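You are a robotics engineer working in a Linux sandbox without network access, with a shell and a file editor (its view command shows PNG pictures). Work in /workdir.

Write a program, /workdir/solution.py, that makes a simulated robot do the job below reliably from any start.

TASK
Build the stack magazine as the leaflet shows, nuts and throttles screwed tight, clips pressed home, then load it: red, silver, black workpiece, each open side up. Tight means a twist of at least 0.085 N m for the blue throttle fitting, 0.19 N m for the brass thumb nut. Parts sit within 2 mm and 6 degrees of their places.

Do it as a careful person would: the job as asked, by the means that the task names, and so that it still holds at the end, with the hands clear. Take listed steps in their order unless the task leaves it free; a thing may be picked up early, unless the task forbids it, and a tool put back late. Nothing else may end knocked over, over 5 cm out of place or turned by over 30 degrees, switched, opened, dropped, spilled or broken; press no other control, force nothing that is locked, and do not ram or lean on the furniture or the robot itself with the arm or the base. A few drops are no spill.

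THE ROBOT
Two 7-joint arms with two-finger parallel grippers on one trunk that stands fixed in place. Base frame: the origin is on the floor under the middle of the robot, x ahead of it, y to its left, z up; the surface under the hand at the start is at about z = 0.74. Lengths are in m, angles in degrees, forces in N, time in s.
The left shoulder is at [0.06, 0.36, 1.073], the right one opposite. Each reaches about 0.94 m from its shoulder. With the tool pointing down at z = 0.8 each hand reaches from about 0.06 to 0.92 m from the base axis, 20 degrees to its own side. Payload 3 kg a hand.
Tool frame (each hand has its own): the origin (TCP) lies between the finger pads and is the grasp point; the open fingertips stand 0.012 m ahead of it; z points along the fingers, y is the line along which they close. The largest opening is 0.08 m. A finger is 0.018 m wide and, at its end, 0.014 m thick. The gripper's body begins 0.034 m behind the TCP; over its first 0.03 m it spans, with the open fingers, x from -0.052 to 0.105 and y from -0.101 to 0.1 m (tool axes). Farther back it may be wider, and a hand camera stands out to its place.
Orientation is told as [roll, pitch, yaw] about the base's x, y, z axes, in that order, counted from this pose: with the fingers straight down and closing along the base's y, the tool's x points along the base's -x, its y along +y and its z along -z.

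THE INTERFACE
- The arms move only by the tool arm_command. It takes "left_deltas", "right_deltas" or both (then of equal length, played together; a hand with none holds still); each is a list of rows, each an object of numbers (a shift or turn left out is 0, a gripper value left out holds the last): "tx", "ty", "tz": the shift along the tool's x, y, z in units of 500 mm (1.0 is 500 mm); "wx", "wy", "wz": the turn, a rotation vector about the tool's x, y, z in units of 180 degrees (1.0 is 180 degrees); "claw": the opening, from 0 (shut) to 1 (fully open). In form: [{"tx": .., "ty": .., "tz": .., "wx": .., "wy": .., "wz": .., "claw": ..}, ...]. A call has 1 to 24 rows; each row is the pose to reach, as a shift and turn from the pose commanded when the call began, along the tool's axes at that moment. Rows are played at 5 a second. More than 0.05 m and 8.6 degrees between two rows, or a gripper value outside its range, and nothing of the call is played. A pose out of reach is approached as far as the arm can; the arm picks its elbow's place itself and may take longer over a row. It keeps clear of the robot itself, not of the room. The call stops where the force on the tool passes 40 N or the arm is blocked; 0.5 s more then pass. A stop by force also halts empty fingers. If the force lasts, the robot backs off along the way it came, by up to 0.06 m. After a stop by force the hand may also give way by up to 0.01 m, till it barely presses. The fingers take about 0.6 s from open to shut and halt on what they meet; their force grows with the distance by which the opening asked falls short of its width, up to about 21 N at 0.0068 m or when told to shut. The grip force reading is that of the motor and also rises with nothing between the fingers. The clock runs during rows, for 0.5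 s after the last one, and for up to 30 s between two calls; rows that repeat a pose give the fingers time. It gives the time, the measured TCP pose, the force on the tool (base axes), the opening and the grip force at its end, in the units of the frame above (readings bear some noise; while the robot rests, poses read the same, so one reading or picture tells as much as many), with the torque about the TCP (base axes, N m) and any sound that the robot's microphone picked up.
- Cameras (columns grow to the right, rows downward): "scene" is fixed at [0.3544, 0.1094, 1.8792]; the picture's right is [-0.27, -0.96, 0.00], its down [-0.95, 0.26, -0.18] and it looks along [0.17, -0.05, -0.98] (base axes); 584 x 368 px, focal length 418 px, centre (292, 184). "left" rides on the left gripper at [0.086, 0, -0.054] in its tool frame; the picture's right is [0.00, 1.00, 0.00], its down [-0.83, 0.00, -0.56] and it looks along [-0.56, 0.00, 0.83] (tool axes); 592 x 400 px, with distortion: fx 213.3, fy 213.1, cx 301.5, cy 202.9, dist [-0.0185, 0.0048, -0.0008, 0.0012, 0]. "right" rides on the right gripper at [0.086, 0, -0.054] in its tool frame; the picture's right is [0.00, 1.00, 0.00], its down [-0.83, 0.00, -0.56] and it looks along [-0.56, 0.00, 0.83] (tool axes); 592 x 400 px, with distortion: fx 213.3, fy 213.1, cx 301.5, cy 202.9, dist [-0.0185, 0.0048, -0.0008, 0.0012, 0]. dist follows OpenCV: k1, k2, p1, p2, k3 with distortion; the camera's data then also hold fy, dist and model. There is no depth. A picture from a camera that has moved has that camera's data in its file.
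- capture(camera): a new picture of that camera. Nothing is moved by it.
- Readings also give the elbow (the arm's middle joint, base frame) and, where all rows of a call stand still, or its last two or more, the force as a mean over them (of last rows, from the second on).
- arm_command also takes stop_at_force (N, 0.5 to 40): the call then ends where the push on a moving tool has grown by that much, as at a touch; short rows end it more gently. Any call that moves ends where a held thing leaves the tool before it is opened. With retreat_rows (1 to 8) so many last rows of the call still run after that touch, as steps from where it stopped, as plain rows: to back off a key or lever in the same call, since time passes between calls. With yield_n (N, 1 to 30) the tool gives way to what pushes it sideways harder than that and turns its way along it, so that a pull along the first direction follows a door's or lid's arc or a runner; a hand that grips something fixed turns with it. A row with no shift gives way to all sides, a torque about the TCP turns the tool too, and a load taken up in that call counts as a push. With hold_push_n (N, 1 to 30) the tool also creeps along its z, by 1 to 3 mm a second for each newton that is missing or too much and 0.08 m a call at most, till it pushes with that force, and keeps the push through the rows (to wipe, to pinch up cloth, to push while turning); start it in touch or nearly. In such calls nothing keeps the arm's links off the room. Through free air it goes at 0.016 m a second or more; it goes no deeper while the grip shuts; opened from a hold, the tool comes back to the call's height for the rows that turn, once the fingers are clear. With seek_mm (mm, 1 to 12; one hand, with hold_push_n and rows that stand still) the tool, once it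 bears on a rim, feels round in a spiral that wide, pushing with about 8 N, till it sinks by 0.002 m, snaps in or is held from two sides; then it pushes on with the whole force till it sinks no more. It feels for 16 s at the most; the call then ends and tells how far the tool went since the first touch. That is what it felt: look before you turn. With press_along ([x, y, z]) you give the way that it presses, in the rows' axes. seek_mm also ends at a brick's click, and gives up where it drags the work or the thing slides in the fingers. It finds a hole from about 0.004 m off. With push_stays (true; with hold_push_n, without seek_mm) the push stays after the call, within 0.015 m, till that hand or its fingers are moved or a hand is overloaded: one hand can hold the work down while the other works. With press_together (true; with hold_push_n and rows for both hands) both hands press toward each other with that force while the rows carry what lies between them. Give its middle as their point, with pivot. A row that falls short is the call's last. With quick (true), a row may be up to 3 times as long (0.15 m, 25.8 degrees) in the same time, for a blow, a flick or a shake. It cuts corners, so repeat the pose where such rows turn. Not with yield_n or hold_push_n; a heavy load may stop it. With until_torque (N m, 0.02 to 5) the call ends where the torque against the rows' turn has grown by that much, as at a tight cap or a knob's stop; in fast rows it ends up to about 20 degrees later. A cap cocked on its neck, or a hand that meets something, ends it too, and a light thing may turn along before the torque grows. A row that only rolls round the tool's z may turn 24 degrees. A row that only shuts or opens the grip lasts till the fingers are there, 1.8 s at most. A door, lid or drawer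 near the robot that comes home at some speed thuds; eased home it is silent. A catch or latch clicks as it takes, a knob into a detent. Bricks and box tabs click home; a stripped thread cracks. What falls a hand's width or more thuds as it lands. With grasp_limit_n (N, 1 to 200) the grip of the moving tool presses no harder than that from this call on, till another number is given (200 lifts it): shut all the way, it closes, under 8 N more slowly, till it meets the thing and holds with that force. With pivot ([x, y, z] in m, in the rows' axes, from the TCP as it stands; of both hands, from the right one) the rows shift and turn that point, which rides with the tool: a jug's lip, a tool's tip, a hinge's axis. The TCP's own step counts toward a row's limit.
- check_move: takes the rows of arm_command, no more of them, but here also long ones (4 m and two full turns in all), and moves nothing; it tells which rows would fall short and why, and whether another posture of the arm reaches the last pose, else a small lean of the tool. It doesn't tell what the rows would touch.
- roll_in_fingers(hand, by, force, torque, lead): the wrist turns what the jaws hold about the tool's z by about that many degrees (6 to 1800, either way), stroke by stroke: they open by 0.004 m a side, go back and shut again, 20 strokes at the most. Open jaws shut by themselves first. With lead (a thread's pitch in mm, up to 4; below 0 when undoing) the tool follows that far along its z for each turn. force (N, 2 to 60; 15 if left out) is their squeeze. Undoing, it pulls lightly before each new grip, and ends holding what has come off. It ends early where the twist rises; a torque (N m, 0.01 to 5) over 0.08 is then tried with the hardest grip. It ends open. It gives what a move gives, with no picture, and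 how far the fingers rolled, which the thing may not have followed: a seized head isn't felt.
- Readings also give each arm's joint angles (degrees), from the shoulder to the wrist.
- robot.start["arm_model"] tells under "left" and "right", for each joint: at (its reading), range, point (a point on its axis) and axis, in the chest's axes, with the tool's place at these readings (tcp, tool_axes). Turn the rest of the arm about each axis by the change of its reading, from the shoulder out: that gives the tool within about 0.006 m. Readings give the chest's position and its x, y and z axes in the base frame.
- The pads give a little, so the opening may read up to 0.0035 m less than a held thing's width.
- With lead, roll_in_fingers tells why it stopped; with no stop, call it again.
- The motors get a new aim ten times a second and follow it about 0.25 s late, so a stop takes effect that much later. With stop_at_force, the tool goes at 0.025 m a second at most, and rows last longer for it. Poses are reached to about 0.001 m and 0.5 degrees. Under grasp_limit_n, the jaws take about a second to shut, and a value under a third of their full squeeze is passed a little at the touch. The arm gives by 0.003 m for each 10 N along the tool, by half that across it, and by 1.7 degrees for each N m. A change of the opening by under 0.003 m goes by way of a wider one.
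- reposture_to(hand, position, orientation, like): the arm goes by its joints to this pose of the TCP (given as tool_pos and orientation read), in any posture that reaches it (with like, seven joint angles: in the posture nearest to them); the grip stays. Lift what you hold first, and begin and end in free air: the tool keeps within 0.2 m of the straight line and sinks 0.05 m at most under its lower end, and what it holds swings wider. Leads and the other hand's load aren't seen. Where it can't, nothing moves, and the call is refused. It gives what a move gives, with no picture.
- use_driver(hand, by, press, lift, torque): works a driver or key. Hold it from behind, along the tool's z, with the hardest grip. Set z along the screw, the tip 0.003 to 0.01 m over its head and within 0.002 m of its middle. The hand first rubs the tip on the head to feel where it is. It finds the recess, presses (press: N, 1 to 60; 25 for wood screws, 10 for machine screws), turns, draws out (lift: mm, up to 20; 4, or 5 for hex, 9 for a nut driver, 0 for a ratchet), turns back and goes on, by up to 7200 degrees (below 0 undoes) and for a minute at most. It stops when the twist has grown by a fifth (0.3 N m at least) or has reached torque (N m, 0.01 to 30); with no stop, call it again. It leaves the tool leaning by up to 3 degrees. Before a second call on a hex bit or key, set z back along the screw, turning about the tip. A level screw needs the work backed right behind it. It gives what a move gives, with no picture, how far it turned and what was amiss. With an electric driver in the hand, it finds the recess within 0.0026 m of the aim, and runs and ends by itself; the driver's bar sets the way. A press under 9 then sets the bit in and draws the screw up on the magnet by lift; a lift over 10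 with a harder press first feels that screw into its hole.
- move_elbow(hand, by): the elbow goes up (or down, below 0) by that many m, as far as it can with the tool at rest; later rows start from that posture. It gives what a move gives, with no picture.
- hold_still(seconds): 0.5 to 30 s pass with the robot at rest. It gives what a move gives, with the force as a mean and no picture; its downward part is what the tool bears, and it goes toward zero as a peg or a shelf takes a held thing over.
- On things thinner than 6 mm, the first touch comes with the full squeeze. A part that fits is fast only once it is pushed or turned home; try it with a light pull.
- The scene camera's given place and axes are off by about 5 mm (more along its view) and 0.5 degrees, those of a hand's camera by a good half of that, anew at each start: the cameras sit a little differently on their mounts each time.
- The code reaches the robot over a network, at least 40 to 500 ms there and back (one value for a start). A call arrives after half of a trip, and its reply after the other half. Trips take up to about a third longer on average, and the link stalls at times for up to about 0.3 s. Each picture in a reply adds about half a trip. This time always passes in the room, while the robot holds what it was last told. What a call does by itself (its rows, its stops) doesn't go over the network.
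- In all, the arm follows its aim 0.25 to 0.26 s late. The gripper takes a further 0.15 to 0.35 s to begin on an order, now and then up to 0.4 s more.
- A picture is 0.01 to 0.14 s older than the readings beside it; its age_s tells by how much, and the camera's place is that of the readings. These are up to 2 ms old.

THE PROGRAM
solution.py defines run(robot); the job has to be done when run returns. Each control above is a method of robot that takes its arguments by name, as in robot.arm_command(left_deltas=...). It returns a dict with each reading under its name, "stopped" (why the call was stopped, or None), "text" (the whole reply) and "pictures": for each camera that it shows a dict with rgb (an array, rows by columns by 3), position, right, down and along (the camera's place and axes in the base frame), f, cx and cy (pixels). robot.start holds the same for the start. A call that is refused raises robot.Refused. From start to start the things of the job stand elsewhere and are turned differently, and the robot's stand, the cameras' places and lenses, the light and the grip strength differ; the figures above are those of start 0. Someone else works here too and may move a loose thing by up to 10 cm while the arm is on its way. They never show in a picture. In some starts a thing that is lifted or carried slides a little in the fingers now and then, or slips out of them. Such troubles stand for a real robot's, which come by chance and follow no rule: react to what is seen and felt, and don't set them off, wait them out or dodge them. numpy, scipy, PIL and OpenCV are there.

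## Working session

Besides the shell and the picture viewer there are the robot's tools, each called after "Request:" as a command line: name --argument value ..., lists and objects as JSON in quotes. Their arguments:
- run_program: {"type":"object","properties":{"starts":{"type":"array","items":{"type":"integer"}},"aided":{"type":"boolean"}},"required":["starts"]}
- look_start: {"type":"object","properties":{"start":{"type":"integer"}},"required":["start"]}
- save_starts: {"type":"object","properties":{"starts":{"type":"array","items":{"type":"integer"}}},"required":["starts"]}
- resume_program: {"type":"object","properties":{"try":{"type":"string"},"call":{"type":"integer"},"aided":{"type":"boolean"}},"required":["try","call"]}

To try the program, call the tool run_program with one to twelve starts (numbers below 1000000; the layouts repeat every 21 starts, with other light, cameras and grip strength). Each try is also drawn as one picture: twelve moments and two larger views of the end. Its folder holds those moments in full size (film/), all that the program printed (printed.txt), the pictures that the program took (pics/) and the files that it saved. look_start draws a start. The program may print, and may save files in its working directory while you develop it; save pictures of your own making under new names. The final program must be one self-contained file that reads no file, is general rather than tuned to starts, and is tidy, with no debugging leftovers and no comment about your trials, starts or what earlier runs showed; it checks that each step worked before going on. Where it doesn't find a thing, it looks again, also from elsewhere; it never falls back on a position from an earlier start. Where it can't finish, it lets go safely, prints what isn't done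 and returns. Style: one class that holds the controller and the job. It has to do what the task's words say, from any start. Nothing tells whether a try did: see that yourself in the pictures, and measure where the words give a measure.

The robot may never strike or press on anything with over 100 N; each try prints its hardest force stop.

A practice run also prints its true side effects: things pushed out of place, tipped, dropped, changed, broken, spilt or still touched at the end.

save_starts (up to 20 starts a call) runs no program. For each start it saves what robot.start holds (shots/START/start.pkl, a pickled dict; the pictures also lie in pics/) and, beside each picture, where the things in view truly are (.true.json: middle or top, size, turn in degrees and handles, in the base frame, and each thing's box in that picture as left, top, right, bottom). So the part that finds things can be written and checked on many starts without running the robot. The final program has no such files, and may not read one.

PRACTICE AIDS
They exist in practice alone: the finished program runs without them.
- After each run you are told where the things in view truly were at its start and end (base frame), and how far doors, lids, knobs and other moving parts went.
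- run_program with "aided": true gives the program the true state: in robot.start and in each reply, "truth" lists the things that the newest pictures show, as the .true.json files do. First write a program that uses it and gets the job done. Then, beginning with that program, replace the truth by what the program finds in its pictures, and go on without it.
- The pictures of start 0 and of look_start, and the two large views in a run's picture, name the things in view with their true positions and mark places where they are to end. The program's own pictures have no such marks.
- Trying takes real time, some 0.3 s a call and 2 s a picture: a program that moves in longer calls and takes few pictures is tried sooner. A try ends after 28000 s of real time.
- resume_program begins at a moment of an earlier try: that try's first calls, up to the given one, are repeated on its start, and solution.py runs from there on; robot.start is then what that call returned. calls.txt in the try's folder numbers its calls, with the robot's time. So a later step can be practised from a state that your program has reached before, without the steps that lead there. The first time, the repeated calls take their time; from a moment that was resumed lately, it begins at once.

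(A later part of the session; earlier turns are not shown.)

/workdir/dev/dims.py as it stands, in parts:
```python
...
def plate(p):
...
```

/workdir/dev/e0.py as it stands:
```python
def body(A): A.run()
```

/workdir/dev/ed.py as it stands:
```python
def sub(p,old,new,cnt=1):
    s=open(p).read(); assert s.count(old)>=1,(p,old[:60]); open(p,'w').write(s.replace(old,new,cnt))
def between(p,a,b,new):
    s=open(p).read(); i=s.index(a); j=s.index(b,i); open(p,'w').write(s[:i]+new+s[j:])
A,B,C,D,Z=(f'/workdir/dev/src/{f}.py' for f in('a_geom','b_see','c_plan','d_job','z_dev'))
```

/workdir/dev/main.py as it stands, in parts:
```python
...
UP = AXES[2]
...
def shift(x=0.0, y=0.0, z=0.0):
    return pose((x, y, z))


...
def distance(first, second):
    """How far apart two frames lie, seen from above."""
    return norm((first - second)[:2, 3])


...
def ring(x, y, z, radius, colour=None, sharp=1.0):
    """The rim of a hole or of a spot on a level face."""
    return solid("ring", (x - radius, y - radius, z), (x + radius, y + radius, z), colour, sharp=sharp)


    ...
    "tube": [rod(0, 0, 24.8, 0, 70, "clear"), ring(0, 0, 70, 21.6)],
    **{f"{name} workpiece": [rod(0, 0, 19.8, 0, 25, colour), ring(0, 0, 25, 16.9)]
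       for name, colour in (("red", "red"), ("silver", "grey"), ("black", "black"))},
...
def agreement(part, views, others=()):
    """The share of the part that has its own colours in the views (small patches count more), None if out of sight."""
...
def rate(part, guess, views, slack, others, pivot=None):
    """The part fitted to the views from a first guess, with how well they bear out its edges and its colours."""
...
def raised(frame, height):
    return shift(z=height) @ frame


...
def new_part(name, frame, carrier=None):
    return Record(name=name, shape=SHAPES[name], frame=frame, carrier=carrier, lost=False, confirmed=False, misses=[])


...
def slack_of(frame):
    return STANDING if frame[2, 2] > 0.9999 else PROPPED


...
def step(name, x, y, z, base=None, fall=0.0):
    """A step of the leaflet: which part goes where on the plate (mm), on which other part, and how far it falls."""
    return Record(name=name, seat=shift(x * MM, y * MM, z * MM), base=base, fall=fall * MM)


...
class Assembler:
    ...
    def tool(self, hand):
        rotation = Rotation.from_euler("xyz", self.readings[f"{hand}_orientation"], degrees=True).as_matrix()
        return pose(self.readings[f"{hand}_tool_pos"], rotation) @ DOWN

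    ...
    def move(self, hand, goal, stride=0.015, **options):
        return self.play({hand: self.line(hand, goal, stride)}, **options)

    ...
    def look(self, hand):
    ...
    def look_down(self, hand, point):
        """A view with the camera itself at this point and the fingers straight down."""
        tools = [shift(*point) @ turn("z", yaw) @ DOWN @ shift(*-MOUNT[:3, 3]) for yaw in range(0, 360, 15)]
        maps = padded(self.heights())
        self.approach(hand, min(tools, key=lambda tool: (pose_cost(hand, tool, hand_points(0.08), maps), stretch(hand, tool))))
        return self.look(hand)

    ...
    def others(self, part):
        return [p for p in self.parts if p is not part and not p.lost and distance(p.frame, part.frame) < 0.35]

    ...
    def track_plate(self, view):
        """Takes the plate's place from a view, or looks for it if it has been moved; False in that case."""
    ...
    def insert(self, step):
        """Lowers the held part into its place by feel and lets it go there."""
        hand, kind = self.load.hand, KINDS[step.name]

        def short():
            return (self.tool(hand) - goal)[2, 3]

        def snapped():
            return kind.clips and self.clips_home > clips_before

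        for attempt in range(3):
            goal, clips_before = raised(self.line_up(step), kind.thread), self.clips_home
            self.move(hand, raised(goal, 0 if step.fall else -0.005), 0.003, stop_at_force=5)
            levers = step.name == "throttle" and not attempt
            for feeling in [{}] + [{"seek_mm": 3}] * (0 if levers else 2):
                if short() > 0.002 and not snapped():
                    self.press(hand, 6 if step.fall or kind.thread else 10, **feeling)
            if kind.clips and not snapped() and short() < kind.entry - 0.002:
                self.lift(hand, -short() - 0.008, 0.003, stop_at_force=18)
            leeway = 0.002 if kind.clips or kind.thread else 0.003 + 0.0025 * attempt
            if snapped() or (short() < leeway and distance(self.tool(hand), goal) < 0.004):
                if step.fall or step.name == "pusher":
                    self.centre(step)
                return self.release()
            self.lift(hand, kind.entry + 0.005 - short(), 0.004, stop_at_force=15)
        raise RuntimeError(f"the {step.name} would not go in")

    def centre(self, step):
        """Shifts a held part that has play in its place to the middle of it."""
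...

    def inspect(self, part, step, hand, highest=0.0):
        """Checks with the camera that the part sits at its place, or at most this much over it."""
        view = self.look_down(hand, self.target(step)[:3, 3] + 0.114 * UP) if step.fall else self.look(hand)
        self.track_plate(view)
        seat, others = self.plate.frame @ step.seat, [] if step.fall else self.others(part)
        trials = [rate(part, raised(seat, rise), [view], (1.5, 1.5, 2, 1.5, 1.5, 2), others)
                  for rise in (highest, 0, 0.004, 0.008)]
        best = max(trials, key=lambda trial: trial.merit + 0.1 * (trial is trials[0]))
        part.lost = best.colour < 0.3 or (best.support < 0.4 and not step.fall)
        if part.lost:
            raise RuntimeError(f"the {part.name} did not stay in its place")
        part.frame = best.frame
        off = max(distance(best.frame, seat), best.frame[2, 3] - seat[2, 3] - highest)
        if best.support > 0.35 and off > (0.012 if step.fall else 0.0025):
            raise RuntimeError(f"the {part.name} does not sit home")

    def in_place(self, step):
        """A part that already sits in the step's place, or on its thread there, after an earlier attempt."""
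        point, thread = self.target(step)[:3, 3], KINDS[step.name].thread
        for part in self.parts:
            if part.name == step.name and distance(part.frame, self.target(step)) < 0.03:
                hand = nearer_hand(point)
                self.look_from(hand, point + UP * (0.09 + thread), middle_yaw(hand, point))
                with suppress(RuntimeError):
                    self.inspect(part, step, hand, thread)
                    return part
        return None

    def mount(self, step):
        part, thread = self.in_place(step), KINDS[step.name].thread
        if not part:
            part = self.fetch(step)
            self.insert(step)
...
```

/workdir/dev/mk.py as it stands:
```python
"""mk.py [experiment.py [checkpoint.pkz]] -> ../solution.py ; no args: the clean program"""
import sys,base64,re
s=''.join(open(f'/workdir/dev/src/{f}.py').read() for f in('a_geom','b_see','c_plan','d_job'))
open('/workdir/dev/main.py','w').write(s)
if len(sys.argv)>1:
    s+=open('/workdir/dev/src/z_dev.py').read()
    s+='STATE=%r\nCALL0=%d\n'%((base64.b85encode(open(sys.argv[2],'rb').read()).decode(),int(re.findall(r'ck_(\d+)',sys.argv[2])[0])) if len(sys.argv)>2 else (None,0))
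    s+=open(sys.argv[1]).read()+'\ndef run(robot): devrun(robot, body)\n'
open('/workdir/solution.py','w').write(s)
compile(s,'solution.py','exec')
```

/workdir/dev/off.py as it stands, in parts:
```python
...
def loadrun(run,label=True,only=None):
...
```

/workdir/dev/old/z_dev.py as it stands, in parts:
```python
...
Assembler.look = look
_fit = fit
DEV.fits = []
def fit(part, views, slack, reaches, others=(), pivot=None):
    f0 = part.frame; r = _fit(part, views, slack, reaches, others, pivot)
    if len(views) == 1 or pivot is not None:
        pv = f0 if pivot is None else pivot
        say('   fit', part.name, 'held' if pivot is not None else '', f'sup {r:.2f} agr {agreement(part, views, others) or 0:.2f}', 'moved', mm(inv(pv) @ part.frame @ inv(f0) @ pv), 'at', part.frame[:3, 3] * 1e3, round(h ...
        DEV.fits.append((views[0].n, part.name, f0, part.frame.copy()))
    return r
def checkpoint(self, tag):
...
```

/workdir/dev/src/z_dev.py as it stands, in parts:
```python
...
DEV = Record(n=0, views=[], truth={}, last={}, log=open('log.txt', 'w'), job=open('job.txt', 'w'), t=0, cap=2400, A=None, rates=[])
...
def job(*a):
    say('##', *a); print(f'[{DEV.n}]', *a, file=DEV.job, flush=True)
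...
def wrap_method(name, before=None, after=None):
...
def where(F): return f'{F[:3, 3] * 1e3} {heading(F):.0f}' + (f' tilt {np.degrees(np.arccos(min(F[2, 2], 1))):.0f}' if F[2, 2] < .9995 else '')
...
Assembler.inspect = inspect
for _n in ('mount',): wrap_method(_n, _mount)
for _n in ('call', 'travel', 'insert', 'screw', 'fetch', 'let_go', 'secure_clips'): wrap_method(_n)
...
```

```bash
cd /workdir/dev; export OMP_NUM_THREADS=1 OPENBLAS_NUM_THREADS=1; cat > /tmp/e.py <<'E'
import sys; sys.path.insert(0,'/workdir/dev')
from ed import *
sub(A,'colour), ring(0, 0, 25, 16.9)]','colour), ring(0, 0, 25, 16.9), ring(0, 0, 25, 12)]')
sub(D,'''                if step.fall or step.name == "pusher":
                    self.centre(step)
''','''                if step.fall or step.name == "pusher":
                    self.centre(step)
                elif step.name == "rail":
                    outward = self.plate.frame[:3, 1] * np.sign(step.seat[1, 3])
                    self.move(hand, shift(*0.002 * outward) @ self.tool(hand), 0.0005, stop_at_force=2.5)
''')
between(D,'    def inspect(self','    def in_place(self','''    def inspect(self, part, step, hand, highest=0.0):
        """Checks with the camera that the part sits at its place, or at most this much over it."""
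        if step.fall:
            return self.inspect_load(part, step, hand)
        view = self.look(hand)
        self.track_plate(view)
        seat = self.plate.frame @ step.seat
        trials = [rate(part, raised(seat, rise), [view], (1.5, 1.5, 2, 1.5, 1.5, 2), self.others(part))
                  for rise in (highest, 0, 0.004, 0.008)]
        best = max(trials, key=lambda trial: trial.merit + 0.1 * (trial is trials[0]))
        part.lost = best.colour < 0.3 or best.support < 0.4
        if part.lost:
            raise RuntimeError(f"the {part.name} did not stay in its place")
        part.frame = best.frame
        if max(distance(best.frame, seat), best.frame[2, 3] - seat[2, 3] - highest) > 0.0025:
            raise RuntimeError(f"the {part.name} does not sit home")

    def inspect_load(self, part, step, hand):
        """Looks down the tube: the workpiece must show there, with its rims at its seat and not caught higher up."""
        view = self.look_down(hand, (self.plate.frame @ step.seat)[:3, 3] + 0.14 * UP)
        self.track_plate(view)
        part.frame = self.plate.frame @ step.seat
        part.lost = (agreement(part, [view]) or 0) < 0.3
        if part.lost:
            raise RuntimeError(f"the {part.name} is not in the tube")
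        home, *caught = (max(fit(Record(name=part.name, shape=part.shape[1:], frame=part.frame @ shift(x, y, rise)), [view],
                                 (1.5, 1.5, 1.5, 2, 2, 0), (3, 2.5, 2.5)) for x, y in product((-0.001, 0.001), repeat=2))
                         for rise in (0, 0.023, step.fall))
        if max(caught) > home + 0.18:
            raise RuntimeError(f"the {part.name} is caught in the tube")

''')
sub(Z,"for _n in ('mount',)","""_fit = fit
def fit(part, *a):
    s = _fit(part, *a)
    if _sys._getframe(1).f_code.co_name == '<genexpr>' and len(part.shape) == 2: DEV.rims.append(round(s, 2))
    return s
def _rims0(*a): DEV.rims = []
wrap_method('inspect_load', _rims0, lambda s, r, p, *a: job('  rims', [max(DEV.rims[i:i + 4]) for i in (0, 4, 8)], [v[-1][1:] for k, v in DEV.truth.items() if k == p.name]))
wrap_method('draw', None, lambda s, r, p, *a: job('  drawn', where(p.frame)))
for _n in ('mount',)""")
E
python /tmp/e.py; python mk.py e0.py; python - <<'E'
import sys; sys.path.insert(0,'/workdir/dev')
from off import *
import re,glob
# open-end check with the boss ring
for run in ('021_start45','021_start47','021_start50','021_start54','021_start58','020_start29','020_start36','020_start40'):
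    J=open(f'../runs/{run}/job.txt').read(); o=[]
    for n,name in re.findall(r'\[(\d+)\]\s+see (\w+ workpiece)',J):
        D,V=loadrun(run,only=[int(n)]); v=V[0]; F=[F for nm,F in v.parts if nm==name][0]
        t=rate(new_part(name,F),F,[v],slack_of(F),[]); rim=Record(name=name,shape=t.shape[1:],frame=t.frame)
        o.append(f'{name[:3]} {t.support:.2f} {fit(rim,[v],(0.3,0.3,0,0,0,0),(2.5,2.5)):.2f}')
    print(run,o)
E
```

```text
021_start45 ['red 0.69 0.62', 'sil 0.56 0.58', 'bla 0.58 0.41']
021_start47 ['red 0.72 0.55', 'sil 0.53 0.59', 'bla 0.60 0.40']
021_start50 ['red 0.67 0.51', 'sil 0.52 0.59', 'bla 0.57 0.43']
021_start54 ['red 0.65 0.45', 'sil 0.55 0.58', 'bla 0.68 0.49']
021_start58 ['red 0.66 0.52', 'sil 0.54 0.59', 'bla 0.65 0.46']
020_start29 ['red 0.64 0.50', 'sil 0.49 0.58', 'bla 0.55 0.42']
020_start36 ['red 0.64 0.49', 'sil 0.58 0.60', 'bla 0.60 0.39']
020_start40 ['red 0.69 0.60', 'sil 0.43 0.54', 'bla 0.64 0.46']
```

```bash
cd /workdir/dev; python mk.py e0.py; python -m pyflakes main.py 2>/dev/null | head
```

```text
(no output)
```

Request:
run_program --starts '[65,81,82,66,69,78,77,70,72,74,76,80]' --aided true

```text
start 65: the program ran to its end; ended at 1561 s after 492 calls; force stops 0; side effects: none; picture: runs/026_start65/film.png
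truly, at the start (base frame, m): feeder base plate middle [0.7, -0.075, 0.771], turned -90.0 degrees; gold guide rail middle [0.695, 0.293, 0.753], turned 2.0 degrees; gold guide rail middle [0.931, 0.198, 0.753], turned 21.0 degrees; white pusher middle [0.619, 0.184, 0.751], turned -138.0 degrees; orange link pin middle [0.617, -0.072, 0.756], turned 56.0 degrees; red end stop middle [0.553, 0.086, 0.756], turned -97.0 degrees; blue tube bridge middle [0.851, -0.394, 0.75], turned -39.0 degrees; clear magazine tube middle [0.619, -0.422, 0.775], turned 51.0 degrees; red workpiece middle [0.483, -0.111, 0.752], turned -115.0 degrees; silver workpiece middle [0.652, -0.315, 0.752], turned 46.0 degrees; black workpiece middle [0.746, -0.346, 0.752], turned -105.0 degrees; push cylinder middle [0.536, 0.221, 0.751], turned -87.0 degrees; blue throttle fitting middle [0.462, 0.209, 0.757], turned 95.0 degrees; blue throttle fitting middle [0.618, -0.027, 0.757], turned -111.0 degrees; black reed switch middle [0.559, -0.123, 0.772], turned -90.0 degrees; black reed switch middle [0.559, -0.169, 0.772], turned -90.0 degrees
truly, at the end (base frame, m): feeder base plate middle [0.699, -0.076, 0.771], turned -90.0 degrees; gold guide rail middle [0.669, -0.155, 0.767], turned -90.0 degrees; gold guide rail middle [0.728, -0.156, 0.767], turned 90.0 degrees; white pusher middle [0.699, -0.086, 0.765], turned -90.0 degrees; orange link pin middle [0.699, -0.047, 0.774], turned 131.0 degrees; red end stop middle [0.698, -0.241, 0.77], turned 90.0 degrees; blue tube bridge middle [0.699, -0.156, 0.791], turned 90.0 degrees; clear magazine tube middle [0.698, -0.157, 0.824], turned 65.0 degrees; red workpiece middle [0.698, -0.156, 0.766], turned -100.0 degrees; silver workpiece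 middle [0.698, -0.157, 0.791], turned 61.0 degrees; black workpiece middle [0.698, -0.157, 0.816], turned -105.0 degrees; push cylinder middle [0.699, 0.017, 0.771], turned -90.0 degrees; blue throttle fitting middle [0.7, 0.078, 0.793], turned 83.0 degrees; blue throttle fitting middle [0.699, -0.01, 0.793], turned -90.0 degrees; black reed switch middle [0.699, 0.054, 0.779], turned -90.0 degrees; black reed switch middle [0.699, 0.014, 0.779], turned -89.0 degrees
The magazine is built and loaded.

start 81: the program ran to its end; ended at 1717 s after 587 calls; force stops 0; side effects: none; picture: runs/026_start81/film.png
truly, at the start (base frame, m): feeder base plate middle [0.719, -0.066, 0.771], turned -90.0 degrees; gold guide rail middle [0.928, 0.252, 0.753], turned 107.0 degrees; gold guide rail middle [0.799, 0.227, 0.753], turned -97.0 degrees; white pusher middle [0.68, 0.194, 0.751], turned -78.0 degrees; orange link pin middle [0.487, -0.382, 0.756], turned 80.0 degrees; red end stop middle [0.621, 0.301, 0.756], turned 146.0 degrees; blue tube bridge middle [0.881, -0.373, 0.75], turned -2.0 degrees; clear magazine tube middle [0.72, -0.42, 0.775], turned 70.0 degrees; red workpiece middle [0.758, -0.5, 0.752], turned 16.0 degrees; silver workpiece middle [0.573, -0.365, 0.752], turned 39.0 degrees; black workpiece middle [0.595, -0.284, 0.752], turned 109.0 degrees; push cylinder middle [0.566, 0.187, 0.751], turned -137.0 degrees; blue throttle fitting middle [0.454, 0.26, 0.757], turned 163.0 degrees; blue throttle fitting middle [0.807, 0.075, 0.757], turned 176.0 degrees; black reed switch middle [0.518, -0.157, 0.772], turned -81.0 degrees; black reed switch middle [0.526, -0.202, 0.772], turned -81.0 degrees
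truly, at the end (base frame, m): feeder base plate middle [0.718, -0.066, 0.771], turned -90.0 degrees; gold guide rail middle [0.748, -0.146, 0.767], turned 90.0 degrees; gold guide rail middle [0.688, -0.147, 0.767], turned 90.0 degrees; white pusher middle [0.717, -0.076, 0.765], turned -90.0 degrees; orange link pin middle [0.718, -0.038, 0.774], turned 125.0 degrees; red end stop middle [0.718, -0.232, 0.77], turned 90.0 degrees; blue tube bridge middle [0.718, -0.147, 0.791], turned 90.0 degrees; clear magazine tube middle [0.718, -0.147, 0.824], turned 84.0 degrees; red workpiece middle [0.719, -0.144, 0.766], turned 48.0 degrees; silver workpiece middle [0.718, -0.148, 0.791], turned 54.0 degrees; black workpiece middle [0.717, -0.148, 0.816], turned 109.0 degrees; push cylinder middle [0.717, 0.026, 0.771], turned -90.0 degrees; blue throttle fitting middle [0.717, 0.088, 0.793], turned 148.0 degrees; blue throttle fitting middle [0.717, 0.0, 0.793], turned 89.0 degrees; black reed switch middle [0.717, 0.064, 0.779], turned -90.0 degrees; black reed switch middle [0.717, 0.024, 0.779], turned -89.0 degrees
The magazine is built and loaded.

start 82: the program ran to its end; ended at 1884 s after 623 calls; force stops 0; side effects: none; picture: runs/026_start82/film.png
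truly, at the start (base frame, m): feeder base plate middle [0.756, -0.003, 0.771], turned -91.0 degrees; gold guide rail middle [0.942, 0.332, 0.753], turned 106.0 degrees; gold guide rail middle [0.642, 0.427, 0.753], turned -11.0 degrees; white pusher middle [0.864, 0.303, 0.751], turned -82.0 degrees; orange link pin middle [0.679, 0.11, 0.756], turned -116.0 degrees; red end stop middle [0.524, 0.108, 0.756], turned 102.0 degrees; blue tube bridge middle [0.838, -0.324, 0.75], turned 134.0 degrees; clear magazine tube middle [0.684, -0.261, 0.775], turned 143.0 degrees; red workpiece middle [0.663, -0.185, 0.752], turned -12.0 degrees; silver workpiece middle [0.605, -0.263, 0.752], turned 58.0 degrees; black workpiece middle [0.576, -0.187, 0.752], turned 110.0 degrees; push cylinder middle [0.643, 0.313, 0.751], turned 131.0 degrees; blue throttle fitting middle [0.652, 0.028, 0.757], turned 166.0 degrees; blue throttle fitting middle [0.533, 0.308, 0.757], turned -94.0 degrees; black reed switch middle [0.595, -0.017, 0.772], turned -90.0 degrees; black reed switch middle [0.595, -0.063, 0.772], turned -90.0 degrees
truly, at the end (base frame, m): feeder base plate middle [0.756, -0.003, 0.771], turned -89.0 degrees; gold guide rail middle [0.786, -0.082, 0.767], turned 90.0 degrees; gold guide rail middle [0.727, -0.083, 0.767], turned -89.0 degrees; white pusher middle [0.756, -0.012, 0.765], turned -88.0 degrees; orange link pin middle [0.755, 0.026, 0.774], turned -175.0 degrees; red end stop middle [0.758, -0.168, 0.77], turned 91.0 degrees; blue tube bridge middle [0.757, -0.083, 0.791], turned 91.0 degrees; clear magazine tube middle [0.757, -0.083, 0.824], turned 158.0 degrees; red workpiece middle [0.756, -0.081, 0.766], turned -18.0 degrees; silver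 workpiece middle [0.757, -0.081, 0.791], turned 104.0 degrees; black workpiece middle [0.757, -0.084, 0.816], turned 113.0 degrees; push cylinder middle [0.755, 0.09, 0.771], turned -89.0 degrees; blue throttle fitting middle [0.755, 0.063, 0.793], turned 154.0 degrees; blue throttle fitting middle [0.754, 0.151, 0.793], turned -112.0 degrees; black reed switch middle [0.754, 0.127, 0.779], turned -89.0 degrees; black reed switch middle [0.755, 0.087, 0.779], turned -89.0 degrees
The magazine is built and loaded.

start 66: the program ran to its end; ended at 1514 s after 480 calls; force stops 0; side effects: none; picture: runs/026_start66/film.png
truly, at the start (base frame, m): feeder base plate middle [0.788, -0.019, 0.771], turned -83.0 degrees; gold guide rail middle [0.671, 0.371, 0.753], turned -2.0 degrees; gold guide rail middle [0.89, 0.321, 0.753], turned -2.0 degrees; white pusher middle [0.631, 0.245, 0.751], turned -72.0 degrees; orange link pin middle [0.681, -0.019, 0.756], turned 48.0 degrees; red end stop middle [0.669, 0.137, 0.756], turned -139.0 degrees; blue tube bridge middle [0.778, -0.316, 0.75], turned 11.0 degrees; clear magazine tube middle [0.657, -0.243, 0.775], turned -51.0 degrees; red workpiece middle [0.933, -0.394, 0.752], turned 115.0 degrees; silver workpiece middle [0.655, -0.36, 0.752], turned 72.0 degrees; black workpiece middle [0.572, -0.299, 0.752], turned -56.0 degrees; push cylinder middle [0.526, 0.094, 0.751], turned -83.0 degrees; blue throttle fitting middle [0.682, 0.041, 0.757], turned 132.0 degrees; blue throttle fitting middle [0.688, 0.08, 0.757], turned -83.0 degrees; black reed switch middle [0.595, -0.067, 0.772], turned -90.0 degrees; black reed switch middle [0.595, -0.113, 0.772], turned -90.0 degrees
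truly, at the end (base frame, m): feeder base plate middle [0.768, -0.021, 0.771], turned -88.0 degrees; gold guide rail middle [0.741, -0.102, 0.767], turned -88.0 degrees; gold guide rail middle [0.8, -0.101, 0.767], turned -88.0 degrees; white pusher middle [0.768, -0.032, 0.765], turned -87.0 degrees; orange link pin middle [0.766, 0.006, 0.774], turned 94.0 degrees; red end stop middle [0.773, -0.186, 0.77], turned 92.0 degrees; blue tube bridge middle [0.77, -0.101, 0.791], turned 92.0 degrees; clear magazine tube middle [0.769, -0.102, 0.824], turned -49.0 degrees; red workpiece middle [0.77, -0.103, 0.766], turned 74.0 degrees; silver workpiece middle [0.77, -0.102, 0.791], turned 89.0 degrees; black workpiece middle [0.769, -0.102, 0.816], turned -40.0 degrees; push cylinder middle [0.765, 0.071, 0.771], turned -89.0 degrees; blue throttle fitting middle [0.763, 0.132, 0.793], turned 154.0 degrees; blue throttle fitting middle [0.765, 0.044, 0.793], turned -134.0 degrees; black reed switch middle [0.765, 0.068, 0.779], turned -88.0 degrees; black reed switch middle [0.764, 0.108, 0.779], turned -88.0 degrees
The magazine is built and loaded.

start 69: the program ran to its end; ended at 1557 s after 472 calls; force stops 0; side effects: none; picture: runs/026_start69/film.png
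truly, at the start (base frame, m): feeder base plate middle [0.742, -0.023, 0.771], turned -83.0 degrees; gold guide rail middle [0.656, 0.233, 0.753], turned -157.0 degrees; gold guide rail middle [0.812, 0.311, 0.753], turned 95.0 degrees; white pusher middle [0.913, 0.308, 0.751], turned -115.0 degrees; orange link pin middle [0.474, -0.024, 0.756], turned 156.0 degrees; red end stop middle [0.593, 0.146, 0.756], turned 75.0 degrees; blue tube bridge middle [0.829, -0.305, 0.75], turned -49.0 degrees; clear magazine tube middle [0.489, -0.2, 0.775], turned -144.0 degrees; red workpiece middle [0.565, -0.191, 0.752], turned 108.0 degrees; silver workpiece middle [0.697, -0.268, 0.752], turned -35.0 degrees; black workpiece middle [0.644, -0.34, 0.752], turned 169.0 degrees; push cylinder middle [0.61, 0.337, 0.751], turned 177.0 degrees; blue throttle fitting middle [0.627, -0.065, 0.757], turned -64.0 degrees; blue throttle fitting middle [0.624, -0.219, 0.757], turned 107.0 degrees; black reed switch middle [0.533, -0.062, 0.772], turned -88.0 degrees; black reed switch middle [0.535, -0.108, 0.772], turned -88.0 degrees
truly, at the end (base frame, m): feeder base plate middle [0.74, -0.024, 0.771], turned -83.0 degrees; gold guide rail middle [0.779, -0.1, 0.767], turned -83.0 degrees; gold guide rail middle [0.72, -0.106, 0.767], turned 97.0 degrees; white pusher middle [0.741, -0.033, 0.765], turned -84.0 degrees; orange link pin middle [0.737, 0.005, 0.774], turned 86.0 degrees; red end stop middle [0.76, -0.187, 0.77], turned -83.0 degrees; blue tube bridge middle [0.75, -0.103, 0.791], turned -83.0 degrees; clear magazine tube middle [0.749, -0.103, 0.824], turned -137.0 degrees; silver workpiece middle [0.748, -0.103, 0.791], turned -28.0 degrees; black workpiece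 middle [0.75, -0.102, 0.816], turned -166.0 degrees; push cylinder middle [0.729, 0.068, 0.771], turned -84.0 degrees; blue throttle fitting middle [0.722, 0.129, 0.793], turned -73.0 degrees; blue throttle fitting middle [0.732, 0.042, 0.793], turned 102.0 degrees; black reed switch middle [0.725, 0.105, 0.779], turned -84.0 degrees; black reed switch middle [0.73, 0.066, 0.779], turned -85.0 degrees; green light sensor middle [0.759, -0.186, 0.79], turned -82.0 degrees
The magazine is built and loaded.

start 78: the program ran to its end; ended at 1544 s after 498 calls; force stops 0; side effects: none; picture: runs/026_start78/film.png
truly, at the start (base frame, m): feeder base plate middle [0.746, -0.021, 0.771], turned -91.0 degrees; gold guide rail middle [0.718, 0.275, 0.753], turned -102.0 degrees; gold guide rail middle [0.856, 0.313, 0.753], turned 92.0 degrees; white pusher middle [0.501, 0.231, 0.751], turned 125.0 degrees; orange link pin middle [0.626, -0.155, 0.756], turned -123.0 degrees; red end stop middle [0.792, 0.278, 0.756], turned 84.0 degrees; blue tube bridge middle [0.856, -0.306, 0.75], turned -9.0 degrees; clear magazine tube middle [0.554, -0.267, 0.775], turned 18.0 degrees; red workpiece middle [0.471, -0.123, 0.752], turned 45.0 degrees; silver workpiece middle [0.635, 0.05, 0.752], turned -98.0 degrees; black workpiece middle [0.519, -0.395, 0.752], turned 84.0 degrees; push cylinder middle [0.606, 0.257, 0.751], turned 110.0 degrees; blue throttle fitting middle [0.471, 0.051, 0.757], turned 170.0 degrees; blue throttle fitting middle [0.634, -0.008, 0.757], turned -108.0 degrees; black reed switch middle [0.545, -0.067, 0.772], turned -90.0 degrees; black reed switch middle [0.545, -0.113, 0.772], turned -90.0 degrees
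truly, at the end (base frame, m): feeder base plate middle [0.726, -0.024, 0.771], turned -95.0 degrees; gold guide rail middle [0.689, -0.101, 0.767], turned -95.0 degrees; gold guide rail middle [0.749, -0.106, 0.767], turned -95.0 degrees; white pusher middle [0.726, -0.034, 0.765], turned -94.0 degrees; orange link pin middle [0.729, 0.004, 0.774], turned -113.0 degrees; red end stop middle [0.712, -0.189, 0.77], turned 85.0 degrees; blue tube bridge middle [0.719, -0.105, 0.791], turned 85.0 degrees; clear magazine tube middle [0.719, -0.105, 0.824], turned 28.0 degrees; red workpiece middle [0.719, -0.106, 0.766], turned 69.0 degrees; silver workpiece middle [0.719, -0.105, 0.791], turned -178.0 degrees; black workpiece middle [0.719, -0.106, 0.816], turned 63.0 degrees; push cylinder middle [0.734, 0.068, 0.771], turned -95.0 degrees; blue throttle fitting middle [0.732, 0.041, 0.793], turned -175.0 degrees; blue throttle fitting middle [0.74, 0.129, 0.793], turned -98.0 degrees; black reed switch middle [0.734, 0.065, 0.779], turned -95.0 degrees; black reed switch middle [0.738, 0.105, 0.779], turned -95.0 degrees
The magazine is built and loaded.

start 77: the program ran to its end; ended at 1450 s after 459 calls; force stops 0; side effects: none; picture: runs/026_start77/film.png
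truly, at the start (base frame, m): feeder base plate middle [0.713, -0.02, 0.771], turned -97.0 degrees; gold guide rail middle [0.715, 0.285, 0.753], turned -85.0 degrees; gold guide rail middle [0.91, 0.271, 0.753], turned 130.0 degrees; white pusher middle [0.644, 0.314, 0.751], turned -63.0 degrees; orange link pin middle [0.498, 0.284, 0.756], turned 12.0 degrees; red end stop middle [0.643, 0.211, 0.756], turned -69.0 degrees; blue tube bridge middle [0.766, -0.295, 0.75], turned -100.0 degrees; clear magazine tube middle [0.833, -0.402, 0.775], turned 130.0 degrees; red workpiece middle [0.508, -0.266, 0.752], turned -32.0 degrees; silver workpiece middle [0.589, -0.304, 0.752], turned 62.0 degrees; black workpiece middle [0.578, -0.217, 0.752], turned 31.0 degrees; push cylinder middle [0.559, 0.209, 0.751], turned -80.0 degrees; blue throttle fitting middle [0.601, -0.149, 0.757], turned 65.0 degrees; blue throttle fitting middle [0.487, 0.349, 0.757], turned -95.0 degrees; black reed switch middle [0.533, -0.059, 0.772], turned -86.0 degrees; black reed switch middle [0.537, -0.105, 0.772], turned -86.0 degrees
truly, at the end (base frame, m): feeder base plate middle [0.711, -0.02, 0.771], turned -96.0 degrees; gold guide rail middle [0.673, -0.096, 0.767], turned -96.0 degrees; gold guide rail middle [0.732, -0.102, 0.767], turned 84.0 degrees; white pusher middle [0.71, -0.03, 0.765], turned -97.0 degrees; orange link pin middle [0.714, 0.007, 0.774], turned -24.0 degrees; red end stop middle [0.693, -0.184, 0.77], turned -96.0 degrees; blue tube bridge middle [0.702, -0.1, 0.791], turned -96.0 degrees; clear magazine tube middle [0.702, -0.101, 0.824], turned 154.0 degrees; red workpiece middle [0.702, -0.1, 0.766], turned -23.0 degrees; silver workpiece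 middle [0.702, -0.102, 0.791], turned 89.0 degrees; black workpiece middle [0.703, -0.101, 0.816], turned 39.0 degrees; push cylinder middle [0.722, 0.072, 0.771], turned -96.0 degrees; blue throttle fitting middle [0.719, 0.045, 0.793], turned 59.0 degrees; black reed switch middle [0.721, 0.069, 0.779], turned -97.0 degrees; green light sensor middle [0.694, -0.182, 0.79], turned -97.0 degrees; brass thumb nut middle [0.677, -0.059, 0.799], turned -81.0 degrees
The magazine is built and loaded.

start 70: the program ran to its end; ended at 1595 s after 497 calls; force stops 0; side effects: none; picture: runs/026_start70/film.png
truly, at the start (base frame, m): feeder base plate middle [0.5, -0.025, 0.771], turned -90.0 degrees; gold guide rail middle [0.541, 0.282, 0.753], turned -110.0 degrees; gold guide rail middle [0.614, 0.311, 0.753], turned -99.0 degrees; white pusher middle [0.443, 0.227, 0.751], turned -67.0 degrees; orange link pin middle [0.628, 0.022, 0.756], turned 87.0 degrees; red end stop middle [0.302, 0.328, 0.756], turned -135.0 degrees; blue tube bridge middle [0.713, -0.379, 0.75], turned -66.0 degrees; clear magazine tube middle [0.429, -0.276, 0.775], turned 55.0 degrees; red workpiece middle [0.558, -0.24, 0.752], turned 90.0 degrees; silver workpiece middle [0.323, -0.319, 0.752], turned -149.0 degrees; black workpiece middle [0.594, -0.133, 0.752], turned -95.0 degrees; push cylinder middle [0.372, 0.292, 0.751], turned 96.0 degrees; blue throttle fitting middle [0.386, -0.206, 0.757], turned 37.0 degrees; blue throttle fitting middle [0.413, 0.074, 0.757], turned -68.0 degrees; black reed switch middle [0.345, -0.067, 0.772], turned -90.0 degrees; black reed switch middle [0.345, -0.113, 0.772], turned -90.0 degrees
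truly, at the end (base frame, m): feeder base plate middle [0.498, -0.025, 0.771], turned -90.0 degrees; gold guide rail middle [0.528, -0.105, 0.767], turned -90.0 degrees; gold guide rail middle [0.468, -0.105, 0.767], turned -90.0 degrees; white pusher middle [0.499, -0.035, 0.765], turned -89.0 degrees; orange link pin middle [0.498, 0.003, 0.774], turned 12.0 degrees; red end stop middle [0.498, -0.19, 0.77], turned 90.0 degrees; blue tube bridge middle [0.499, -0.104, 0.791], turned -90.0 degrees; clear magazine tube middle [0.499, -0.105, 0.824], turned 69.0 degrees; red workpiece middle [0.498, -0.106, 0.766], turned 74.0 degrees; silver workpiece middle [0.5, -0.106, 0.791], turned -89.0 degrees; black workpiece middle [0.499, -0.105, 0.816], turned -170.0 degrees; push cylinder middle [0.498, 0.068, 0.771], turned -90.0 degrees; blue throttle fitting middle [0.498, 0.041, 0.793], turned 8.0 degrees; blue throttle fitting middle [0.499, 0.129, 0.793], turned -113.0 degrees; black reed switch middle [0.499, 0.105, 0.779], turned -91.0 degrees; black reed switch middle [0.498, 0.065, 0.779], turned -89.0 degrees
The magazine is built and loaded.

start 72: the program ran to its end; ended at 807 s after 265 calls; force stops 0; side effects: none; picture: runs/026_start72/film.png
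truly, at the start (base frame, m): feeder base plate middle [0.7, -0.025, 0.771], turned -90.0 degrees; gold guide rail middle [0.732, 0.306, 0.753], turned -89.0 degrees; gold guide rail middle [0.856, 0.306, 0.753], turned -26.0 degrees; white pusher middle [0.584, 0.214, 0.751], turned 168.0 degrees; orange link pin middle [0.512, -0.027, 0.756], turned -61.0 degrees; red end stop middle [0.486, 0.222, 0.756], turned 80.0 degrees; blue tube bridge middle [0.777, -0.281, 0.75], turned -97.0 degrees; clear magazine tube middle [0.662, -0.274, 0.775], turned -88.0 degrees; red workpiece middle [0.902, -0.401, 0.752], turned -25.0 degrees; silver workpiece middle [0.57, -0.242, 0.752], turned 145.0 degrees; black workpiece middle [0.497, -0.227, 0.752], turned 125.0 degrees; push cylinder middle [0.518, 0.327, 0.751], turned -47.0 degrees; blue throttle fitting middle [0.487, 0.1, 0.757], turned 36.0 degrees; blue throttle fitting middle [0.528, -0.158, 0.757], turned -97.0 degrees; black reed switch middle [0.578, -0.036, 0.772], turned -100.0 degrees; black reed switch middle [0.57, -0.081, 0.772], turned -100.0 degrees
truly, at the end (base frame, m): feeder base plate middle [0.699, -0.025, 0.771], turned -90.0 degrees; gold guide rail middle [0.669, -0.105, 0.767], turned -90.0 degrees; gold guide rail middle [0.729, -0.104, 0.767], turned -89.0 degrees; white pusher middle [0.7, -0.037, 0.765], turned -90.0 degrees; orange link pin middle [0.855, 0.025, 0.747], turned -6.0 degrees; red end stop middle [0.7, -0.19, 0.77], turned 90.0 degrees; blue tube bridge middle [0.777, -0.281, 0.75], turned -97.0 degrees; clear magazine tube middle [0.663, -0.275, 0.775], turned -89.0 degrees; red workpiece middle [0.902, -0.401, 0.752], turned -25.0 degrees; silver workpiece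 middle [0.57, -0.242, 0.752], turned 145.0 degrees; black workpiece middle [0.497, -0.227, 0.752], turned 125.0 degrees; push cylinder middle [0.699, 0.068, 0.771], turned -90.0 degrees; blue throttle fitting middle [0.699, 0.041, 0.793], turned 131.0 degrees; blue throttle fitting middle [0.698, 0.129, 0.793], turned -62.0 degrees; black reed switch middle [0.578, -0.036, 0.772], turned -100.0 degrees; black reed switch middle [0.57, -0.081, 0.772], turned -100.0 degrees
Stopped: no hand can get at the pin. Not done: pin, sensor, reed, reed, bridge, nut, nut, tube, red workpiece, silver workpiece, black workpiece.

start 74: the program ran to its end; ended at 1329 s after 442 calls; force stops 0; side effects: none; picture: runs/026_start74/film.png
truly, at the start (base frame, m): feeder base plate middle [0.541, 0.146, 0.771], turned -93.0 degrees; gold guide rail middle [0.582, 0.496, 0.753], turned -97.0 degrees; gold guide rail middle [0.724, 0.51, 0.753], turned 58.0 degrees; white pusher middle [0.496, 0.548, 0.751], turned -4.0 degrees; red end stop middle [0.469, 0.399, 0.756], turned -165.0 degrees; blue tube bridge middle [0.569, -0.128, 0.75], turned -178.0 degrees; clear magazine tube middle [0.45, -0.099, 0.775], turned 171.0 degrees; red workpiece middle [0.626, -0.222, 0.752], turned -89.0 degrees; silver workpiece middle [0.359, -0.077, 0.752], turned -34.0 degrees; black workpiece middle [0.407, 0.006, 0.752], turned 96.0 degrees; push cylinder middle [0.359, 0.423, 0.751], turned 151.0 degrees; blue throttle fitting middle [0.301, -0.016, 0.757], turned -65.0 degrees; blue throttle fitting middle [0.295, 0.324, 0.757], turned -130.0 degrees; black reed switch middle [0.342, 0.112, 0.772], turned -89.0 degrees; black reed switch middle [0.343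, 0.066, 0.772], turned -89.0 degrees; green light sensor middle [0.403, 0.265, 0.752], turned 52.0 degrees
truly, at the end (base frame, m): feeder base plate middle [0.538, 0.146, 0.771], turned -94.0 degrees; gold guide rail middle [0.503, 0.068, 0.767], turned -94.0 degrees; gold guide rail middle [0.563, 0.064, 0.767], turned 86.0 degrees; white pusher middle [0.537, 0.136, 0.765], turned -94.0 degrees; red end stop middle [0.527, -0.018, 0.77], turned -94.0 degrees; blue tube bridge middle [0.533, 0.066, 0.791], turned 86.0 degrees; clear magazine tube middle [0.533, 0.065, 0.824], turned -176.0 degrees; red workpiece middle [0.534, 0.067, 0.766], turned -63.0 degrees; silver workpiece middle [0.534, 0.066, 0.791], turned -39.0 degrees; black workpiece middle [0.533, 0.064, 0.816], turned 32.0 degrees; push cylinder middle [0.544, 0.238, 0.771], turned -94.0 degrees; blue throttle fitting middle [0.548, 0.299, 0.793], turned -5.0 degrees; blue throttle fitting middle [0.542, 0.212, 0.793], turned -164.0 degrees; black reed switch middle [0.544, 0.236, 0.779], turned -94.0 degrees; black reed switch middle [0.547, 0.276, 0.779], turned -94.0 degrees; green light sensor middle [0.528, -0.017, 0.79], turned -94.0 degrees
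The magazine is built and loaded.

start 76: the program ran to its end; ended at 1495 s after 423 calls; force stops 0; side effects: none; picture: runs/026_start76/film.png
truly, at the start (base frame, m): feeder base plate middle [0.723, 0.045, 0.771], turned -85.0 degrees; gold guide rail middle [0.687, 0.361, 0.753], turned 178.0 degrees; gold guide rail middle [0.885, 0.379, 0.753], turned 16.0 degrees; white pusher middle [0.49, 0.383, 0.751], turned 50.0 degrees; orange link pin middle [0.479, 0.206, 0.756], turned 74.0 degrees; red end stop middle [0.524, 0.275, 0.756], turned 38.0 degrees; blue tube bridge middle [0.76, -0.244, 0.75], turned 41.0 degrees; clear magazine tube middle [0.463, -0.303, 0.775], turned 81.0 degrees; red workpiece middle [0.575, -0.172, 0.752], turned 1.0 degrees; silver workpiece middle [0.534, -0.301, 0.752], turned 9.0 degrees; black workpiece middle [0.478, -0.051, 0.752], turned 55.0 degrees; push cylinder middle [0.716, 0.314, 0.751], turned 174.0 degrees; blue throttle fitting middle [0.604, 0.163, 0.757], turned 134.0 degrees; blue throttle fitting middle [0.468, 0.083, 0.757], turned -156.0 degrees; black reed switch middle [0.545, -0.017, 0.772], turned -90.0 degrees; black reed switch middle [0.545, -0.063, 0.772], turned -90.0 degrees
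truly, at the end (base frame, m): feeder base plate middle [0.722, 0.045, 0.771], turned -86.0 degrees; gold guide rail middle [0.697, -0.037, 0.767], turned 94.0 degrees; gold guide rail middle [0.757, -0.033, 0.767], turned -86.0 degrees; white pusher middle [0.722, 0.034, 0.765], turned -86.0 degrees; orange link pin middle [0.719, 0.073, 0.774], turned 63.0 degrees; red end stop middle [0.733, -0.119, 0.77], turned -86.0 degrees; blue tube bridge middle [0.726, -0.035, 0.791], turned 94.0 degrees; clear magazine tube middle [0.727, -0.035, 0.824], turned 86.0 degrees; red workpiece middle [0.726, -0.035, 0.766], turned 4.0 degrees; silver workpiece middle [0.726, -0.036, 0.791], turned 27.0 degrees; black workpiece middle [0.727, -0.037, 0.816], turned 88.0 degrees; push cylinder middle [0.715, 0.137, 0.771], turned -86.0 degrees; blue throttle fitting middle [0.717, 0.111, 0.793], turned 26.0 degrees; blue throttle fitting middle [0.711, 0.199, 0.793], turned -138.0 degrees; black reed switch middle [0.715, 0.135, 0.779], turned -86.0 degrees; black reed switch middle [0.713, 0.175, 0.779], turned -86.0 degrees
The magazine is built and loaded.

start 80: the program ran to its end; ended at 1386 s after 454 calls; force stops 0; side effects: none; picture: runs/026_start80/film.png
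truly, at the start (base frame, m): feeder base plate middle [0.75, -0.025, 0.771], turned -90.0 degrees; gold guide rail middle [0.696, 0.352, 0.753], turned 9.0 degrees; gold guide rail middle [0.855, 0.278, 0.753], turned -88.0 degrees; white pusher middle [0.762, 0.245, 0.751], turned -66.0 degrees; orange link pin middle [0.527, -0.143, 0.756], turned 144.0 degrees; red end stop middle [0.531, -0.022, 0.756], turned -35.0 degrees; blue tube bridge middle [0.848, -0.382, 0.75], turned 22.0 degrees; clear magazine tube middle [0.729, -0.289, 0.775], turned 168.0 degrees; red workpiece middle [0.56, -0.362, 0.752], turned -129.0 degrees; silver workpiece middle [0.557, -0.207, 0.752], turned -1.0 degrees; black workpiece middle [0.634, -0.365, 0.752], turned -129.0 degrees; push cylinder middle [0.663, 0.178, 0.751], turned -90.0 degrees; blue throttle fitting middle [0.867, 0.149, 0.757], turned 175.0 degrees; blue throttle fitting middle [0.65, -0.085, 0.757], turned -106.0 degrees; black reed switch middle [0.595, -0.067, 0.772], turned -90.0 degrees; black reed switch middle [0.595, -0.113, 0.772], turned -90.0 degrees
truly, at the end (base frame, m): feeder base plate middle [0.748, -0.025, 0.771], turned -90.0 degrees; gold guide rail middle [0.719, -0.105, 0.767], turned -90.0 degrees; gold guide rail middle [0.778, -0.105, 0.767], turned -90.0 degrees; white pusher middle [0.748, -0.035, 0.765], turned -89.0 degrees; orange link pin middle [0.748, 0.003, 0.774], turned 173.0 degrees; red end stop middle [0.748, -0.19, 0.77], turned -90.0 degrees; blue tube bridge middle [0.748, -0.106, 0.791], turned 90.0 degrees; clear magazine tube middle [0.748, -0.106, 0.824], turned -176.0 degrees; red workpiece middle [0.748, -0.107, 0.766], turned -115.0 degrees; silver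 workpiece middle [0.747, -0.107, 0.791], turned -1.0 degrees; black workpiece middle [0.749, -0.107, 0.816], turned -113.0 degrees; push cylinder middle [0.748, 0.067, 0.771], turned -90.0 degrees; blue throttle fitting middle [0.748, 0.041, 0.793], turned 116.0 degrees; blue throttle fitting middle [0.748, 0.129, 0.793], turned 153.0 degrees; black reed switch middle [0.748, 0.065, 0.779], turned -91.0 degrees; black reed switch middle [0.748, 0.105, 0.779], turned -90.0 degrees
The magazine is built and loaded.
```

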